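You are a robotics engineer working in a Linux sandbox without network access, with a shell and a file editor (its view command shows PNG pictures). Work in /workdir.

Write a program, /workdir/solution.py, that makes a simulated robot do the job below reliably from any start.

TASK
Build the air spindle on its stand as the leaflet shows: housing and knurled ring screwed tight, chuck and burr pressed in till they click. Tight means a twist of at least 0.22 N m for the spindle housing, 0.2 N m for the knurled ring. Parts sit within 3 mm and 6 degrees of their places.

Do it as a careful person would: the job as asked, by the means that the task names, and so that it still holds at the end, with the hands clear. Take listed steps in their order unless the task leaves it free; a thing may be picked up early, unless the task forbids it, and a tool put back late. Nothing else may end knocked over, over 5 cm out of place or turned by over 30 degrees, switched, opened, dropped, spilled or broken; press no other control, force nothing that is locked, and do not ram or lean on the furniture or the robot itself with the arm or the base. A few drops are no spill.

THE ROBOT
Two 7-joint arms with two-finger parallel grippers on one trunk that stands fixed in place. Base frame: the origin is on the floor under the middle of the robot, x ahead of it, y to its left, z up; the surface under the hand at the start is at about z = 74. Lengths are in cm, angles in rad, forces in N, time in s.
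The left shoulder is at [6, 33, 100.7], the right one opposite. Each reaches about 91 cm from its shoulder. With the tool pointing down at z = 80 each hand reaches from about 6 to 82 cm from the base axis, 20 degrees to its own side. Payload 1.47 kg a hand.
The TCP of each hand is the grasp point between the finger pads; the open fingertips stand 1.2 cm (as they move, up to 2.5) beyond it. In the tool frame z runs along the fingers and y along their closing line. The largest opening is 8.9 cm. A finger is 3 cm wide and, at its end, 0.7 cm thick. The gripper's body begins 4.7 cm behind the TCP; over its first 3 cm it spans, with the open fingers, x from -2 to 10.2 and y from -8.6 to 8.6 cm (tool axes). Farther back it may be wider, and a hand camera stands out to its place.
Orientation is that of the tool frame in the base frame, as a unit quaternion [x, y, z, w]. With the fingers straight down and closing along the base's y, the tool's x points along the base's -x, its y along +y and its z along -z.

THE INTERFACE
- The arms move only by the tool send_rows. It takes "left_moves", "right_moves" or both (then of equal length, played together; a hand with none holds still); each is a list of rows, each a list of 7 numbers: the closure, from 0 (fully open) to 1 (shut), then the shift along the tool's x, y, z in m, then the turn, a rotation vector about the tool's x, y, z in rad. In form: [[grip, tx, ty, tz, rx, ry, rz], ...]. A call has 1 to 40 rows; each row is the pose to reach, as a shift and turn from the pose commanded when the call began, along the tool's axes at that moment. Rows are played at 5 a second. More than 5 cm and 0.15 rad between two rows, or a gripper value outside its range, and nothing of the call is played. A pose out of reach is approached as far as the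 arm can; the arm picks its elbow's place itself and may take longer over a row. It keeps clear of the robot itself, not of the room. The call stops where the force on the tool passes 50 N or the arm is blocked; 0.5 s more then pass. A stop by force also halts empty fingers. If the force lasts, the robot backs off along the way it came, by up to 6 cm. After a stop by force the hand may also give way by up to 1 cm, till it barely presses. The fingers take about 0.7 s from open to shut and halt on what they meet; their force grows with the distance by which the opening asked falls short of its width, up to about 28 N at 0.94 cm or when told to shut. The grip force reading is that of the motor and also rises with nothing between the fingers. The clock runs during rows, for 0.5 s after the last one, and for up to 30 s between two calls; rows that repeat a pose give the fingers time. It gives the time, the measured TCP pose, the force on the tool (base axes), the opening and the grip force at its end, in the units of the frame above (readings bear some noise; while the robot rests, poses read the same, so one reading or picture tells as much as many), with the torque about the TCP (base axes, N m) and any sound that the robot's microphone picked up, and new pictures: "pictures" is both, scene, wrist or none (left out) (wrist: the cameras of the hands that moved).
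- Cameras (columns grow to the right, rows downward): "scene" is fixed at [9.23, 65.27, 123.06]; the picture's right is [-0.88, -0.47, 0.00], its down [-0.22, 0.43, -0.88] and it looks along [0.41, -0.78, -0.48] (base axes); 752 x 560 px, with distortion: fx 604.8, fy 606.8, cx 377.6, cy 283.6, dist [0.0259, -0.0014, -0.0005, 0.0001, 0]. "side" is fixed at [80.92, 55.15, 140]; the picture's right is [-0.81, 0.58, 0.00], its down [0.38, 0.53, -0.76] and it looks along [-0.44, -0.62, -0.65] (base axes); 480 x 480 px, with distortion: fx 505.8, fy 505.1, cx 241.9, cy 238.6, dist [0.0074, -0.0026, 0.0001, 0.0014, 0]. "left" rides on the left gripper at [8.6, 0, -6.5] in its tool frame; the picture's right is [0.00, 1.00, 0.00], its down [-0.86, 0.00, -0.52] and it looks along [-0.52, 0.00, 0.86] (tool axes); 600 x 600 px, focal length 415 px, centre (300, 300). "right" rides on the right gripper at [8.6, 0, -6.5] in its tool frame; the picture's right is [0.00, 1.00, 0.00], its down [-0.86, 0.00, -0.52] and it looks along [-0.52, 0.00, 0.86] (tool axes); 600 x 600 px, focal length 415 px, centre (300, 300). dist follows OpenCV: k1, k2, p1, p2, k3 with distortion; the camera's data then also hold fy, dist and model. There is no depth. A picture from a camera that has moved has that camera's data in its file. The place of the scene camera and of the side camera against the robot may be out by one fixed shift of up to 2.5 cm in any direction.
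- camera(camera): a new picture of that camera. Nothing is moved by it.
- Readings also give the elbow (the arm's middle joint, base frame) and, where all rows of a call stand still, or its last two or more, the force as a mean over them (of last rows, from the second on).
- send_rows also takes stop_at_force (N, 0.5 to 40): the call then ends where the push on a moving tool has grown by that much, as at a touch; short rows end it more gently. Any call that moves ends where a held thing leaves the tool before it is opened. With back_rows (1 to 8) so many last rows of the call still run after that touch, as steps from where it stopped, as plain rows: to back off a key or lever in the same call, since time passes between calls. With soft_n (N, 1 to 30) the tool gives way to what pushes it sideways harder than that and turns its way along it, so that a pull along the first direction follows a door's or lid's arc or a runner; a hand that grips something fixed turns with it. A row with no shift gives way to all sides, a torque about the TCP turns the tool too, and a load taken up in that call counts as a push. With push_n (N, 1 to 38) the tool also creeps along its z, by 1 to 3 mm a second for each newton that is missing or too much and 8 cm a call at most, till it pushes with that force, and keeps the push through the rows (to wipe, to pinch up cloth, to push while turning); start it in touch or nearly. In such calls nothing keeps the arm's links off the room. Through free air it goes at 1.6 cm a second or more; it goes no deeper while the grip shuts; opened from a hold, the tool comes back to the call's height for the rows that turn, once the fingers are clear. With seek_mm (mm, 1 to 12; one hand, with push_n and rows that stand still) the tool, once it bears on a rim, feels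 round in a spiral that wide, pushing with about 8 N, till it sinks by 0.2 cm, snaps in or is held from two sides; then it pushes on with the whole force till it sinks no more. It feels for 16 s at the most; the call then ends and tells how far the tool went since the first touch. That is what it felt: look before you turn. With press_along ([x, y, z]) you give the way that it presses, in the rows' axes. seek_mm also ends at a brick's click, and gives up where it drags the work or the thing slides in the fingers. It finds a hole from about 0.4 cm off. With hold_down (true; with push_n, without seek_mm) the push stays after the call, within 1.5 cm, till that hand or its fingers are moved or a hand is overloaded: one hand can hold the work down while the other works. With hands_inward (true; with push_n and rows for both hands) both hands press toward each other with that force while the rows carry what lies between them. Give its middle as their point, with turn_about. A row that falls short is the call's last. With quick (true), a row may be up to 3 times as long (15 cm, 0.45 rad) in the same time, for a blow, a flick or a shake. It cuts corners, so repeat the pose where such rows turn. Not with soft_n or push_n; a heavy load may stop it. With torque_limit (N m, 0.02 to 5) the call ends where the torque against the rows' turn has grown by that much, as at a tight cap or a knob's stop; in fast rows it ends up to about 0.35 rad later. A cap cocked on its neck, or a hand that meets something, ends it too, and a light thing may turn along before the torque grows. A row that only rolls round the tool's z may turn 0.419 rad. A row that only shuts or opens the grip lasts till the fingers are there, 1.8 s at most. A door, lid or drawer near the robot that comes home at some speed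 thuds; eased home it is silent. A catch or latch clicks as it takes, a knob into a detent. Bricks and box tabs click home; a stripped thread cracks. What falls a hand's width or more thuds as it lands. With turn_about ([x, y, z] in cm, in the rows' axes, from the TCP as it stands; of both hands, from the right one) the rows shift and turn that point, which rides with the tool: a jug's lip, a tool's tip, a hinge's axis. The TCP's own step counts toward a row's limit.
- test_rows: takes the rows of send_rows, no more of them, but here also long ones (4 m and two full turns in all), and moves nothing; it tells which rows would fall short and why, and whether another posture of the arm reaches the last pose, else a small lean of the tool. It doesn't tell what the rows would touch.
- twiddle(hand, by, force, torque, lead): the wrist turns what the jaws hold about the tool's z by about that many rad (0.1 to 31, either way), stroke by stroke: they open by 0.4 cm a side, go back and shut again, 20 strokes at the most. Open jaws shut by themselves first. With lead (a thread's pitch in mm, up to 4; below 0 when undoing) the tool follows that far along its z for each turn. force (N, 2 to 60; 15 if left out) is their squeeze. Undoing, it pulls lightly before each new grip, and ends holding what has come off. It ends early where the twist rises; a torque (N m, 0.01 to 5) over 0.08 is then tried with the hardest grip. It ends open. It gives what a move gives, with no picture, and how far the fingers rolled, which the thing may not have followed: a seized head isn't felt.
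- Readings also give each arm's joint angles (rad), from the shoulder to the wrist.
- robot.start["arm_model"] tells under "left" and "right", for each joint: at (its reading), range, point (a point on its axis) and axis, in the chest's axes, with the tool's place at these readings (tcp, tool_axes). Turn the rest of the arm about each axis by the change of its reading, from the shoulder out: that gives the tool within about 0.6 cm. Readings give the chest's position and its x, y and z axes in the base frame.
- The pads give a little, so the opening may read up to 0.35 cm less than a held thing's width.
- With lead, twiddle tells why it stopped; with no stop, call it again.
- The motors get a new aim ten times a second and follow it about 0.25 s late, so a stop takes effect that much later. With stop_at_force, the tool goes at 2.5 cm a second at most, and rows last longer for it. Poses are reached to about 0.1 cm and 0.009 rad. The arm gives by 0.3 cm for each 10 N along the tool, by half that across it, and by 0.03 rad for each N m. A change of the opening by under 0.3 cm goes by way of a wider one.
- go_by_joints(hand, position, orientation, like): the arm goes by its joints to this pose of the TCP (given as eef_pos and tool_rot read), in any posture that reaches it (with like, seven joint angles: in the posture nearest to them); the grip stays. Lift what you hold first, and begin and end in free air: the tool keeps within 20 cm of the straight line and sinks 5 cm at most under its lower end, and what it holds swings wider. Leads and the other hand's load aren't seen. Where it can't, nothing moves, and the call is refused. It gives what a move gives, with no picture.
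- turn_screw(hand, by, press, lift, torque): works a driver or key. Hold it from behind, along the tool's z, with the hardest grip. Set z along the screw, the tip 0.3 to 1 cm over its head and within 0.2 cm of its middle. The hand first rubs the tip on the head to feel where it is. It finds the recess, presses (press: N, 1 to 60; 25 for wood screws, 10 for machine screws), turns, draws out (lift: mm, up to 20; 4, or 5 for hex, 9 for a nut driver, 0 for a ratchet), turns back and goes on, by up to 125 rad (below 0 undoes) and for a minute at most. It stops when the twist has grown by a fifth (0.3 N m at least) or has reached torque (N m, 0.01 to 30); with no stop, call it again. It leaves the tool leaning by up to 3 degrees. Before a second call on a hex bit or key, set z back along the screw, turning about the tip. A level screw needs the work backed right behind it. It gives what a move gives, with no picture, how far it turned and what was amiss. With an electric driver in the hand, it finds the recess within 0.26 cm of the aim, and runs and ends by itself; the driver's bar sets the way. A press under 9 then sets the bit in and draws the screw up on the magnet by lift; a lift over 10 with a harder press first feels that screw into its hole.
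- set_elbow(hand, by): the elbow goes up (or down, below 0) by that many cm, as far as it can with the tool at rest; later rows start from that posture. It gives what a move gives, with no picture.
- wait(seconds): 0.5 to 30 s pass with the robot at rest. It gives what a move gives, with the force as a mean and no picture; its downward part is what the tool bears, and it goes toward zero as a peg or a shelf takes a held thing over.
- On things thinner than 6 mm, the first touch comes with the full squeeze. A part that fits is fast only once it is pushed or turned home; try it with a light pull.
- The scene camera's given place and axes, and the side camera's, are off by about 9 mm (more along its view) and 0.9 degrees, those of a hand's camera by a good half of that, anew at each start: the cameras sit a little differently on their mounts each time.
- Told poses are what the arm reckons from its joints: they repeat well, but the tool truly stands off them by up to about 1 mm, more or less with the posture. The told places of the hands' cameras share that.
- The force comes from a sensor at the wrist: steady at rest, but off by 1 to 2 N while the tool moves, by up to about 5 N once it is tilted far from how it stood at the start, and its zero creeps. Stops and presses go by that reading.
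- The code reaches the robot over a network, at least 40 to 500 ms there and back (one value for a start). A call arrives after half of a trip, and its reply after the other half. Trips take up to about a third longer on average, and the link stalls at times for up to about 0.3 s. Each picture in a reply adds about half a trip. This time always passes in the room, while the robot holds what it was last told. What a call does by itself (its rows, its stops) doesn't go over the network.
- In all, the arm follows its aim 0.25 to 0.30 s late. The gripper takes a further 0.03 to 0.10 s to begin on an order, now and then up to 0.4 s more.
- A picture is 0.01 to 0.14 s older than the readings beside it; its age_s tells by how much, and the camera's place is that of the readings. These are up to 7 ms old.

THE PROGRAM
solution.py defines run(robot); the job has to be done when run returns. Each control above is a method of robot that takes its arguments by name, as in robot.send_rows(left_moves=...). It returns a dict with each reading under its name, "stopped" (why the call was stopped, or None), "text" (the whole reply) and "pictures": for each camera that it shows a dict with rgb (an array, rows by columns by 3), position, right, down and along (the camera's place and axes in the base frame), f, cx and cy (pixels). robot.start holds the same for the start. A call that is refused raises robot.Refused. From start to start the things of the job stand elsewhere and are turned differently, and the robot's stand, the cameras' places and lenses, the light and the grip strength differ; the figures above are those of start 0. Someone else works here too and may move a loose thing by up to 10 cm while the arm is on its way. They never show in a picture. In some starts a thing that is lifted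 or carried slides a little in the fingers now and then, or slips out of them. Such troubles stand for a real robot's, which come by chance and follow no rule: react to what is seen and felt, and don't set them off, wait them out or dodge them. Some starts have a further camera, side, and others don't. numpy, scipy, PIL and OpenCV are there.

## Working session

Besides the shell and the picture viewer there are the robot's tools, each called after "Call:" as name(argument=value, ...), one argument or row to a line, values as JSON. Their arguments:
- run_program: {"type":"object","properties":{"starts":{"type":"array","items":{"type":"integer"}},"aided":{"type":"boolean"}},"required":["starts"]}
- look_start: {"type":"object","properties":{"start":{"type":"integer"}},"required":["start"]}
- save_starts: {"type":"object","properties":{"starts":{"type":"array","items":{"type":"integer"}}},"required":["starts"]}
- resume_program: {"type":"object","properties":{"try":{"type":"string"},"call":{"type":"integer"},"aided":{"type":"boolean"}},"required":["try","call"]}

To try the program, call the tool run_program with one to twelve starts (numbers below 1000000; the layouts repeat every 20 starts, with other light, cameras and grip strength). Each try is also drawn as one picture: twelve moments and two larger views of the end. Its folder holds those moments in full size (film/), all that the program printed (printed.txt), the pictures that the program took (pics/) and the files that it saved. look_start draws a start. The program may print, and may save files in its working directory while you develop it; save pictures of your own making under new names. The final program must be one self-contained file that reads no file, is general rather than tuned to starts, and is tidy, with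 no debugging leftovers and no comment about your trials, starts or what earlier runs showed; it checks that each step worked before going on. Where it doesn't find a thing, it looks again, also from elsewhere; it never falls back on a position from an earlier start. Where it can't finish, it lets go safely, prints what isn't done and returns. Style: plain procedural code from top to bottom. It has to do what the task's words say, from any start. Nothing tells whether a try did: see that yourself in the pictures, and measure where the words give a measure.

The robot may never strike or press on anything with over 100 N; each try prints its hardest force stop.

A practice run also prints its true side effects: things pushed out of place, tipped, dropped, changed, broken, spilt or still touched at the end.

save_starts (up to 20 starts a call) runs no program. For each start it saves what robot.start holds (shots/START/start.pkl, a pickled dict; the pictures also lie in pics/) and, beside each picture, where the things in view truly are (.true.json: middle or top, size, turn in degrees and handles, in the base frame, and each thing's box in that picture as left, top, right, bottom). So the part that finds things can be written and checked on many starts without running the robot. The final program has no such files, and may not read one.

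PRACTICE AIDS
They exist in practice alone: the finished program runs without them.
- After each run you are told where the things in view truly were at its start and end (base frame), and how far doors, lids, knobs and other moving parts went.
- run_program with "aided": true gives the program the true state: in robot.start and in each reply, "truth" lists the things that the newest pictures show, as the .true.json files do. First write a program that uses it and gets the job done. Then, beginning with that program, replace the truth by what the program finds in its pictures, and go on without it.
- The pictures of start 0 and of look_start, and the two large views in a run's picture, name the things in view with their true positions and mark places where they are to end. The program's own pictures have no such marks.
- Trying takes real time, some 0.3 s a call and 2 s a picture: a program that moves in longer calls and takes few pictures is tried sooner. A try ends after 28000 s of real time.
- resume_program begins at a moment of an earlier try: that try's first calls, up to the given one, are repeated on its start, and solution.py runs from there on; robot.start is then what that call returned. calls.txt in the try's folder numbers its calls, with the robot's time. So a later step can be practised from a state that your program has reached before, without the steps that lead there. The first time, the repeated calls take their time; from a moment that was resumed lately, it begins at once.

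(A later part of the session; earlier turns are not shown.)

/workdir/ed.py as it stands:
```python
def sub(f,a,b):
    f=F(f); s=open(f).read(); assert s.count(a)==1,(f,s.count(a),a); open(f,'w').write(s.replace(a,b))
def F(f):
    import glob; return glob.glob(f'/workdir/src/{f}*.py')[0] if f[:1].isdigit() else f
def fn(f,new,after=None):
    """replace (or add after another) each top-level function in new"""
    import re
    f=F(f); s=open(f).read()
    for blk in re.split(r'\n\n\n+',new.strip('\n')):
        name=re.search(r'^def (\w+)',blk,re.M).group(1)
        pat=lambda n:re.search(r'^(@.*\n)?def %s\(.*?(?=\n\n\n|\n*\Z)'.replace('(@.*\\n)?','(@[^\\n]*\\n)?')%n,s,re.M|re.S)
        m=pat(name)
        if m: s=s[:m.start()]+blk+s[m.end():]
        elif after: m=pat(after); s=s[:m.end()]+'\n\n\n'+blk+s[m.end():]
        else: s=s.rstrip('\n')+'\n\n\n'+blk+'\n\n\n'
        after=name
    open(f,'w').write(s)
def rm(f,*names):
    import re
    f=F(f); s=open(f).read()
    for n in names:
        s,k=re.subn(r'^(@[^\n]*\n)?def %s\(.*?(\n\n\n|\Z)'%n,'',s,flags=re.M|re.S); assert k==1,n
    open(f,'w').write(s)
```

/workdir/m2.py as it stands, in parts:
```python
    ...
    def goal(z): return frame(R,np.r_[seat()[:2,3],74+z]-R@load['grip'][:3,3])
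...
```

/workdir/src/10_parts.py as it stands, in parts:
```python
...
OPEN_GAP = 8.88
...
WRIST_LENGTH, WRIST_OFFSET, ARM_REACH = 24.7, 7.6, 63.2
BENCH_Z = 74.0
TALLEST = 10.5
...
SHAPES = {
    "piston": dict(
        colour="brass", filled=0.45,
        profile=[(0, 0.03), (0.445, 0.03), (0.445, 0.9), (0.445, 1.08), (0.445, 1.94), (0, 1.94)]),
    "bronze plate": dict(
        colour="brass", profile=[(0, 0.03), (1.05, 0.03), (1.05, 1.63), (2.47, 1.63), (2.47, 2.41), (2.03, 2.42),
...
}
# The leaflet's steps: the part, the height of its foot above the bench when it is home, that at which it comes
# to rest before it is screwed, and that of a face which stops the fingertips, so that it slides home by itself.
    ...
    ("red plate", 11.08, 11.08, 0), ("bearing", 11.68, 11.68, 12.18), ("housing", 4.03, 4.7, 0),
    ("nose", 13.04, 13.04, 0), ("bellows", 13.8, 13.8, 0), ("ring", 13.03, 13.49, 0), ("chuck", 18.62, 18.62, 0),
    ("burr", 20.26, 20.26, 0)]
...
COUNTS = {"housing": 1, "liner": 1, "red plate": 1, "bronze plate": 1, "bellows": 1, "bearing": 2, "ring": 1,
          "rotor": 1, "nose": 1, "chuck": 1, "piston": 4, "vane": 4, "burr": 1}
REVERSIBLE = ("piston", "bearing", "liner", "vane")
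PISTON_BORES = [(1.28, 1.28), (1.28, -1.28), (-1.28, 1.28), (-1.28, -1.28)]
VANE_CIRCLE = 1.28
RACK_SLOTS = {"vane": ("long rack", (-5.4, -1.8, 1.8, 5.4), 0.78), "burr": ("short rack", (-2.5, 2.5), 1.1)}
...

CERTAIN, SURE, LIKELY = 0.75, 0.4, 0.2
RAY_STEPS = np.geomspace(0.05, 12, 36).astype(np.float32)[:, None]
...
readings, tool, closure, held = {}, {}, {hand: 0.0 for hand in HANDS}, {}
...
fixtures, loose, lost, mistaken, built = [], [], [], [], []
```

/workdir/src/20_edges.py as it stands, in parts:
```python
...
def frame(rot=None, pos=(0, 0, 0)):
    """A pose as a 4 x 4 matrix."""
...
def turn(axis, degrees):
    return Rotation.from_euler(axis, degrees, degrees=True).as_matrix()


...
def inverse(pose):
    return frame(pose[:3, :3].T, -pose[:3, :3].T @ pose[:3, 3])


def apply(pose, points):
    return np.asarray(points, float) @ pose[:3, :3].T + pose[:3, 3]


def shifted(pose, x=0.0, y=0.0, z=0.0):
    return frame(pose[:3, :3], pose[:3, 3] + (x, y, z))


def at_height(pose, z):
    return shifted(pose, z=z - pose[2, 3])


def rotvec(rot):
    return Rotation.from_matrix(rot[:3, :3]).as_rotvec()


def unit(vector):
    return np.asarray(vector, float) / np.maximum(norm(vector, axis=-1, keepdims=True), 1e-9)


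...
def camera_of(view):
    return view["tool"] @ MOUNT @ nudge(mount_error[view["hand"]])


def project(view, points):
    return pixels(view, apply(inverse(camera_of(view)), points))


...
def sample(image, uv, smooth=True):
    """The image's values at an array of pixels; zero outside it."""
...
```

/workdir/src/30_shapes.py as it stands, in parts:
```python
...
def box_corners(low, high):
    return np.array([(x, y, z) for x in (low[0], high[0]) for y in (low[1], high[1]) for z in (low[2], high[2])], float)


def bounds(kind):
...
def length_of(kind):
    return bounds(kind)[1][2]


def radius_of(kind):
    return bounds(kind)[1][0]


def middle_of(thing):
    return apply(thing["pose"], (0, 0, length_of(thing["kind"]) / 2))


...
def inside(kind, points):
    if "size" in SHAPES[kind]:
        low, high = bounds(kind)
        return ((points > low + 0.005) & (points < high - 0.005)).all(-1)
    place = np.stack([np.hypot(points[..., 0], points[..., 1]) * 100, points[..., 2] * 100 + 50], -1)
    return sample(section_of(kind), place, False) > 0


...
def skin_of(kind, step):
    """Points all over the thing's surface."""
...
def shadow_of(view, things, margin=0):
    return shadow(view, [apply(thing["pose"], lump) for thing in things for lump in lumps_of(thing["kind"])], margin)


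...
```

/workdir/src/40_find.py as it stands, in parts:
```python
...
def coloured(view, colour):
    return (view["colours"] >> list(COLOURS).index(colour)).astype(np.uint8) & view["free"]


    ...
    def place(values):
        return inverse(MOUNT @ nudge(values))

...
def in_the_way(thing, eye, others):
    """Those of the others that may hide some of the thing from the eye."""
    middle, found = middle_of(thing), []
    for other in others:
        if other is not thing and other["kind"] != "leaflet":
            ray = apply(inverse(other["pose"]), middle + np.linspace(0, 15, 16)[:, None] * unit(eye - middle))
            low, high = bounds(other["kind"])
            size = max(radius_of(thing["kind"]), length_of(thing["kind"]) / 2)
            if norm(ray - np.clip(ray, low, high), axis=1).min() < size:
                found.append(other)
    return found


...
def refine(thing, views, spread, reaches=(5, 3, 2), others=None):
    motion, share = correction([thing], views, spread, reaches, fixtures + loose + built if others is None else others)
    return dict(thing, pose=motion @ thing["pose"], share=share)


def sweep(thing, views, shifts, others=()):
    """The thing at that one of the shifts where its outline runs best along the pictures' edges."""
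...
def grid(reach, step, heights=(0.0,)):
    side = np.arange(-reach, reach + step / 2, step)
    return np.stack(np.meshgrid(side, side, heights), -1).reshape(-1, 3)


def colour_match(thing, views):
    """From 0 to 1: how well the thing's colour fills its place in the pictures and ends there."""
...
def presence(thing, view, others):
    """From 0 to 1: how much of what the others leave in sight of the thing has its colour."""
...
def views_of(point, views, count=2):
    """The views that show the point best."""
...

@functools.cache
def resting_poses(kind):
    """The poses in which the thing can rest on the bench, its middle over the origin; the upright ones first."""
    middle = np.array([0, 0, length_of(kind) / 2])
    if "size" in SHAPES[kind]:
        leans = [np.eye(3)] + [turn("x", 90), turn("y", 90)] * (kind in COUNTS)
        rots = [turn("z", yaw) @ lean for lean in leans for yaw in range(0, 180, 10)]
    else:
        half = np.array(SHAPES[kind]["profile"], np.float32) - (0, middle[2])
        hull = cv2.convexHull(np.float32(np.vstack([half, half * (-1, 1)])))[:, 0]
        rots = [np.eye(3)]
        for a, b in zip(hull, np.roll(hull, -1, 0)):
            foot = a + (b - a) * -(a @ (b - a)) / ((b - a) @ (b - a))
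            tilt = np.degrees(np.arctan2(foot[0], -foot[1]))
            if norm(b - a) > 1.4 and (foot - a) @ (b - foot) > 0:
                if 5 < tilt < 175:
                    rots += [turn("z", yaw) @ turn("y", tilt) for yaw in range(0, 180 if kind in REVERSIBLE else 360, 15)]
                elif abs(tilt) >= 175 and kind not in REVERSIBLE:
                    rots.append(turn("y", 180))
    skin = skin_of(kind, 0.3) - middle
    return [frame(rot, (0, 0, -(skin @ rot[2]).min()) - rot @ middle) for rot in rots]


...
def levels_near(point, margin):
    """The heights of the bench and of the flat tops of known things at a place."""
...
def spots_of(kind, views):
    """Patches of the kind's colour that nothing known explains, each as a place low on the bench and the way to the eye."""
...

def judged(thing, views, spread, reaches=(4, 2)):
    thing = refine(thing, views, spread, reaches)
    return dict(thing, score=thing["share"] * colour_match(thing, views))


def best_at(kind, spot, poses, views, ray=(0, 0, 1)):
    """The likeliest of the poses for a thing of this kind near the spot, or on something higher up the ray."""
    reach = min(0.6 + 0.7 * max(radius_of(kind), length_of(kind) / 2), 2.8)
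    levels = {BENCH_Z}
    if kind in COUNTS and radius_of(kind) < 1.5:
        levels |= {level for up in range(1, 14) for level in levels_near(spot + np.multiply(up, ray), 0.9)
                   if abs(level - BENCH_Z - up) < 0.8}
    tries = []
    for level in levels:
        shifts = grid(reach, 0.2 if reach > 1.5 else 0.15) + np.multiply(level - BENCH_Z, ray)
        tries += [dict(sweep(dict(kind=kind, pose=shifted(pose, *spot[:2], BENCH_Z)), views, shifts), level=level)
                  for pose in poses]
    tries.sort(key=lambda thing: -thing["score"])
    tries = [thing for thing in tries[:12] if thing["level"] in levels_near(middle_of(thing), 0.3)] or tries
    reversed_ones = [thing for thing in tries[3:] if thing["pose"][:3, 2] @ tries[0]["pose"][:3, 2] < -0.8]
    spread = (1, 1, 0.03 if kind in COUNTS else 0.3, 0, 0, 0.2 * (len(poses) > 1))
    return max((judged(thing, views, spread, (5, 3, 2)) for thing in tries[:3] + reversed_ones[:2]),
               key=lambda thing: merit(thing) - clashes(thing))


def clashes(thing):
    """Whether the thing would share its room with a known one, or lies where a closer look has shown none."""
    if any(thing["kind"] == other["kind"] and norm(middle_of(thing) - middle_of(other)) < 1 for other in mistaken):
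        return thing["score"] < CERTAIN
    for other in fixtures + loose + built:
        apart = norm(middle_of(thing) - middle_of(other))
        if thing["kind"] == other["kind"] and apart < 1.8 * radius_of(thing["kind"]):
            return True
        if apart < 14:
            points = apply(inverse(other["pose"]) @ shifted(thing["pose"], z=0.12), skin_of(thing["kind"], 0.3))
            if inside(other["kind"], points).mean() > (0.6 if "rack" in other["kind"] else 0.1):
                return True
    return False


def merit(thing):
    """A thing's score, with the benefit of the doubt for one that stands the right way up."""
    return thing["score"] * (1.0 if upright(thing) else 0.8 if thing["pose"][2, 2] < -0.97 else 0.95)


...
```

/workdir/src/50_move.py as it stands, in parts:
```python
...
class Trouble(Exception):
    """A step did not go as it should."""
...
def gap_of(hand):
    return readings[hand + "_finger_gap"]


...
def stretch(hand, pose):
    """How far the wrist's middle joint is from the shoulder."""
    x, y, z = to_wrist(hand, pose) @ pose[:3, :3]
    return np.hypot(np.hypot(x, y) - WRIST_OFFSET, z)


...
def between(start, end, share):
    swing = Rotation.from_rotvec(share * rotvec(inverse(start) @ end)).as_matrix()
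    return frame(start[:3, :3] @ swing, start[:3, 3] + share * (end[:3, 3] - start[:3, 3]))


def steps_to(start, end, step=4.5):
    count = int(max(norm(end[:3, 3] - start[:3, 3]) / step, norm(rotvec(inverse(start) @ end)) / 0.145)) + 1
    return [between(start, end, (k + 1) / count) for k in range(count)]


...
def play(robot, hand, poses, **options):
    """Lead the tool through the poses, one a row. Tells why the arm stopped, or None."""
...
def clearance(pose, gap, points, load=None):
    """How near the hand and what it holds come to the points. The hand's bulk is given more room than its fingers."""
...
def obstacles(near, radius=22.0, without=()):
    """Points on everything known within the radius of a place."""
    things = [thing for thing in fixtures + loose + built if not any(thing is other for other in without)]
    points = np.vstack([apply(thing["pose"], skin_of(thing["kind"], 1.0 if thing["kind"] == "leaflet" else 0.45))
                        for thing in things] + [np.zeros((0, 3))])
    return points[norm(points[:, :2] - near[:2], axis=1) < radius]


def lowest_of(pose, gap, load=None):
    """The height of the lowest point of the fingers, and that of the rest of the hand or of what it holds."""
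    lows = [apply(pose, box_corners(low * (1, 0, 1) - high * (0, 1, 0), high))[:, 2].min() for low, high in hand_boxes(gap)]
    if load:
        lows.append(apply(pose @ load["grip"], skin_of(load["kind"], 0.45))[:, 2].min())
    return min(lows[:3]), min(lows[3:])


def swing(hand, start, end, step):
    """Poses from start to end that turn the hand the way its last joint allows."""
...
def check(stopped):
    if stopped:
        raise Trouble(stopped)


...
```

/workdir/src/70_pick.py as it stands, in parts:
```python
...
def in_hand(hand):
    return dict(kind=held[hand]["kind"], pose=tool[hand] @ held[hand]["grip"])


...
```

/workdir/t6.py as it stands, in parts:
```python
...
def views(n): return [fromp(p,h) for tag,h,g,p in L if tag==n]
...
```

View /workdir/v/a.png

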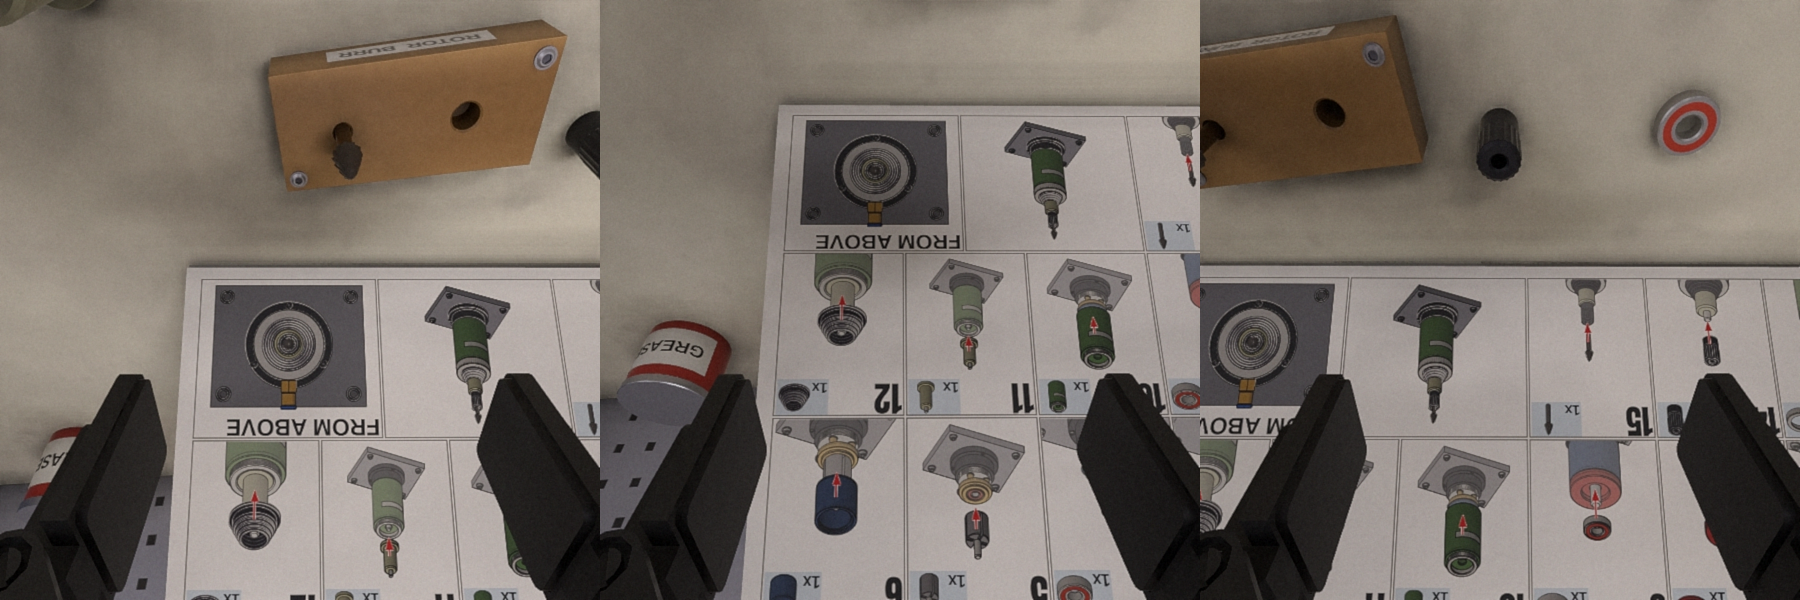

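```bash
cd /workdir && cp -r src /tmp/src_012 && python3 - <<'E'
from ed import *
# ---- tables
sub('10','''# The leaflet's steps:''','''# The height on a part at which it is pinched when it is only to be taken to a better place.
PINCH_HEIGHTS = {
    "piston": 1.0, "bronze plate": 2.0, "bearing": 0.45, "rotor": 3.4, "liner": 2.5, "vane": 2.0, "red plate": 0.7,
    "housing": 5.0, "nose": 3.7, "bellows": 0.6, "ring": 0.7, "chuck": 1.6, "burr": 3.0,
}
# The leaflet's steps:''')
sub('10','("ring", 13.03, 13.49, 0)','("ring", 13.15, 13.49, 0)')
sub('10','''PISTON_BORES =''','''FLAT_ENDED = REVERSIBLE + ("red plate", "ring", "chuck")
WOBBLY = ("rotor", "vane", "burr")
PISTON_BORES =''')

# ---- finding
fn('40','''
@functools.cache
def leaning_poses(kind):
    """Poses in which the thing may lean on something, in all directions, its middle over the origin."""
    tilts = range(15, 91 if kind in REVERSIBLE else 166, 15)
    return on_bench(kind, [turn("z", yaw) @ turn("y", tilt) @ turn("z", spin) for tilt in tilts
                           for yaw in np.linspace(0, 360, int(4 + 18 * np.sin(np.radians(tilt))), endpoint=False)
                           for spin in ((0, 90) if kind == "vane" else (0,))])


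def on_bench(kind, rots):
    middle = np.array([0, 0, length_of(kind) / 2])
    return [frame(rot, (0, 0, -((skin_of(kind, 0.3) - middle) @ rot[2]).min()) - rot @ middle) for rot in rots]
''',after='resting_poses')
sub('40','''    skin = skin_of(kind, 0.3) - middle
    return [frame(rot, (0, 0, -(skin @ rot[2]).min()) - rot @ middle) for rot in rots]
''','''    return on_bench(kind, rots)
''')
sub('40','''    middle = np.array([0, 0, length_of(kind) / 2])
    if "size" in SHAPES[kind]:
        leans''','''    if "size" in SHAPES[kind]:
        leans''')
sub('40','- (0, middle[2])','- (0, length_of(kind) / 2)')
fn('40','''
def judged(thing, views, spread, reaches=(4, 2)):
    thing = refine(thing, views, spread, reaches)
    match = presence(thing, views[0], fixtures) if in_rack(thing) else colour_match(thing, views)
    return dict(thing, score=thing["share"] * match)


def best_at(kind, spot, poses, views, ray=(0, 0, 1), leeway=0.0):
    """The likeliest of the poses for a thing of this kind near the spot, or on something higher up the ray.

    With leeway it may tilt by about so many radians.
    """
    reach = min(0.6 + 0.7 * max(radius_of(kind), length_of(kind) / 2), 2.8)
    levels = {BENCH_Z}
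    if kind in COUNTS:
        levels |= {level for up in range(1, 17) for level in levels_near(spot + np.multiply(up, ray), 0.9)
                   if abs(level - BENCH_Z - up) < 0.8}
    tries = []
    for level in levels:
        shifts = grid(reach, 0.25 if leeway else 0.2 if reach > 1.5 else 0.15) + np.multiply(level - BENCH_Z, ray)
        tries += [dict(sweep(dict(kind=kind, pose=shifted(pose, *spot[:2], BENCH_Z)), views, shifts), level=level)
                  for pose in poses]
    tries.sort(key=lambda thing: -thing["score"])
    tries = [thing for thing in tries[:12] if thing["level"] in levels_near(middle_of(thing), 0.3 + 10 * leeway)] or tries
    reversed_ones = [thing for thing in tries[3:] if thing["pose"][:3, 2] @ tries[0]["pose"][:3, 2] < -0.8]
    spread = (1, 1, 0.03 + 5 * leeway if kind in COUNTS else 0.3, leeway, leeway, 0.2 * (len(poses) > 1))
    return max((judged(thing, views, spread, (5, 3, 2)) for thing in tries[:6 if leeway else 3] + reversed_ones[:2]),
               key=lambda thing: merit(thing) - clashes(thing))


def clashes(thing):
    """Whether the thing would share its room with a known one, or lies where a closer look has shown none."""
    if any(thing["kind"] == other["kind"] and norm(middle_of(thing) - middle_of(other)) < 1 for other in mistaken):
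        return thing["score"] < CERTAIN
    for other in fixtures + loose + built:
        apart = norm(middle_of(thing) - middle_of(other))
        if thing["kind"] == other["kind"] and apart < 1.8 * radius_of(thing["kind"]):
            return True
        if apart < 14 and not ("rack" in other["kind"] and in_rack(thing)):
            points = apply(inverse(other["pose"]) @ shifted(thing["pose"], z=0.12), skin_of(thing["kind"], 0.3))
            if inside(other["kind"], points).mean() > 0.1:
                return True
    return bottom_of(thing) < BENCH_Z - 0.6


def rack_places(kind):
    """The poses in which things of this kind stand in their rack."""
    rack, slots, height = RACK_SLOTS.get(kind, (None, (), 0))
    return [thing["pose"] @ frame(pos=(0, y, BENCH_Z + height - thing["pose"][2, 3]))
            for thing in fixtures if thing["kind"] == rack for y in slots]


def in_rack(thing):
    return any(norm(pose - thing["pose"]) < 0.6 for pose in rack_places(thing["kind"]))


def find(kind, count, views, known, least=LIKELY):
    """Add up to count things of this kind from the pictures to the known list."""
    def accept(score):
        for thing in sorted(candidates, key=merit, reverse=True):
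            if len(found) < count and thing["score"] > score and not clashes(thing):
                found.append(thing)
                known.append(thing)

    found, candidates, spots = [], [], []
    for thing in [dict(kind=kind, pose=pose) for pose in rack_places(kind)]:
        if near := views_of(middle_of(thing), views):
            candidates.append(judged(thing, near, (0.1, 0.1, 0, 0, 0, 0)))
    accept(SURE)
    for standing in (True, False):
        poses = [pose for pose in resting_poses(kind) if (pose[2, 2] > 0.99) == standing]
        if poses and len(found) < count and (standing or kind in COUNTS):
            spots = [(best_at(kind, spot, poses, near, ray), spot, near, ray)
                     for spot, ray in spots_of(kind, views) if (near := views_of(spot, views))]
            candidates += [entry[0] for entry in spots]
            accept(CERTAIN if kind == "piston" and standing else CLEAR if kind in COUNTS else SURE)
    if len(found) < count and kind in COUNTS:
        spots = [entry for entry in spots if not any(entry[0] is thing for thing in found)]
        for _, spot, near, ray in sorted(spots, key=lambda entry: -entry[0]["score"])[:2]:
            leaning = best_at(kind, spot, leaning_poses(kind), near, ray, 0.15)
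            candidates.append(dict(leaning, score=leaning["score"] - 0.12))
    accept(least)
    return found


def gone(thing, view):
    """Whether the picture shows bare bench where the thing should be."""
    eye = camera_of(view)[:3, 3]
    corners = project(view, apply(thing["pose"], box_corners(*bounds(thing["kind"]))))
    if norm(eye - middle_of(thing)) > 45 or sample(view["whole"], corners, False).mean() < 0.7:
        return False
    others = in_the_way(thing, eye, fixtures + loose + built) + [in_hand(hand) for hand in held]
    body = shadow_of(view, [thing])
    shown = body & view["free"] & ~shadow_of(view, others, 2)
    if cv2.countNonZero(shown) < max(0.3 * cv2.countNonZero(body), 60):
        return False
    if cv2.countNonZero(shown & coloured(view, "bench")) < 0.4 * cv2.countNonZero(shown):
        return False
    return refine(sweep(thing, [view], grid(0.4, 0.1), others), [view], (0.1, 0.1, 0, 0, 0, 0), (3, 2))["share"] < 0.25
''')
sub('10','CERTAIN, SURE, LIKELY = 0.75, 0.4, 0.2','CERTAIN, CLEAR, SURE, LIKELY = 0.75, 0.5, 0.4, 0.2')
fn('30','''
def bottom_of(thing):
    return apply(thing["pose"], skin_of(thing["kind"], 0.45))[:, 2].min()
''',after='middle_of')

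# ---- moving
fn('50','''
def way_over(hand, goal, gap, bend, points):
    """Poses to the goal on an arc that bends aside by so much, each high enough to clear all on the way to it."""
    start, load = tool[hand], held.get(hand)
    solid = load or dict(kind="ring", grip=frame(pos=(0, 0, 1)))
    way = [start] + swing(hand, start, goal, 3.3 if load else 4.5)
    aside = bend * unit(np.cross(goal[:3, 3] - start[:3, 3], (0, 0, 1)))
    way = [shifted(pose, *aside * np.sin(angle)) for pose, angle in zip(way, np.linspace(0, np.pi, len(way)))]
    heights = []
    for before, after in zip(way, way[1:]):
        height = min(start[2, 3], goal[2, 3]) if load else min(before[2, 3], after[2, 3])
        for pose in (before, between(before, after, 0.5), after):
            height = max(height, BENCH_Z + (2.5 if load else TALLEST) + pose[2, 3] - min(lowest_of(pose, gap, load)))
            while height < BENCH_Z + 35 and (room := clearance(at_height(pose, height), gap, points, solid)) < 1.3:
                height += 1.6 - room
        heights.append(height)
    heights = np.minimum(np.maximum.accumulate(heights), np.maximum.accumulate(heights[::-1])[::-1])
    corners = np.maximum(np.r_[start[2, 3], heights], np.r_[heights, goal[2, 3]])
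    slope = np.arange(len(corners))
    corners = (corners - 4.5 * np.abs(slope - slope[:, None])).max(1)
    return [at_height(pose, height) for pose, height in zip(way, corners)]


def awkwardness(hand, way, points):
    """A way is the worse for carrying, the longer and higher it is and the more of it leads over other things."""
    total = 0.0
    for before, pose in zip(way, way[1:]):
        part = dict(kind=held[hand]["kind"], pose=pose @ held[hand]["grip"])
        over = norm(points[:, :2] - middle_of(part)[:2], axis=1).min(initial=20) < radius_of(part["kind"]) + 1.5
        outside = pose[0, 3] < fixtures[0]["pose"][0, 3] - 17 or stretch(hand, pose) > ARM_REACH
        total += norm(pose[:3, 3] - before[:3, 3]) * (bottom_of(part) - BENCH_Z + 8 * over + 40 * outside)
    return total


def travel(robot, hand, goal, gap=None):
    """Go to the goal over or round all that is in the way. An empty hand may change its gap as it goes."""
    start, speed = tool[hand], 2.4 if hand in held else 4.8
    distance = norm(start[:2, 3] - goal[:2, 3])
    points = obstacles((start[:3, 3] + goal[:3, 3]) / 2, distance / 2 + 22)[::2]
    bends = np.array([0, 1, -1, 2, -2, 3, -3]) * min(4, distance / 6) if hand in held and distance > 8 else [0]
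    ways = [way_over(hand, goal, max(gap_of(hand), gap or 0), bend, points) for bend in bends]
    way = min(ways, key=lambda way: awkwardness(hand, way, points)) if hand in held else ways[0]
    rise = steps_to(start, way[0], 2.0) + way[:1] if way[0][2, 3] > start[2, 3] + 0.2 else []
    if gap is not None:
        if rise and abs(gap - gap_of(hand)) > 0.3:
            check(play(robot, hand, rise))
            tool[hand], rise = rise[-1], []
        closure[hand] = np.clip(1 - gap / OPEN_GAP, 0, 1)
    across = [pose for before, after in zip(way, way[1:]) for pose in steps_to(before, after, speed)]
    check(play(robot, hand, rise + across + way[-1:] + steps_to(way[-1], goal, min(speed, 3.0))))
    if norm(tool[hand][:3, 3] - goal[:3, 3]) > 0.8 or norm(rotvec(inverse(tool[hand]) @ goal)) > 0.06:
        raise Trouble("the arm fell short of its goal")
''',after='swing')
E
grep -n "^def " src/50_move.py | tr '\n' ' '
```

```text
7:def note(reply): 15:def gap_of(hand): 19:def pointing(yaw, lean=0.0): 24:def yaw_of(pose): 28:def to_wrist(hand, pose): 32:def arm_heading(hand, pose): 37:def roll_of(hand, pose): 42:def stretch(hand, pose): 48:def reachable(hand, pose): 55:def between(start, end, share): 60:def steps_to(start, end, step=4.5): 65:def rows_of(hand, poses): 70:def play(robot, hand, poses, **options): 81:def move(robot, hand, pose, step=4.5, **options): 85:def feel(robot, hand, poses, force): 93:def set_gap(robot, hand, gap): 99:def stay(robot, hand, rows, **options): 103:def look(robot, hand): 109:def hand_boxes(gap): 119:def distance_to(boxes, points): 124:def clearance(pose, gap, points, load=None): 137:def obstacles(near, radius=22.0, without=()): 145:def lowest_of(pose, gap, load=None): 153:def swing(hand, start, end, step): 165:def way_over(hand, goal, gap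, bend, points): 187:def awkwardness(hand, way, points): 198:def travel(robot, hand, goal, gap=None): 218:def check(stopped): 223:def park(robot, hand): 231:def other_hand(hand): 
```

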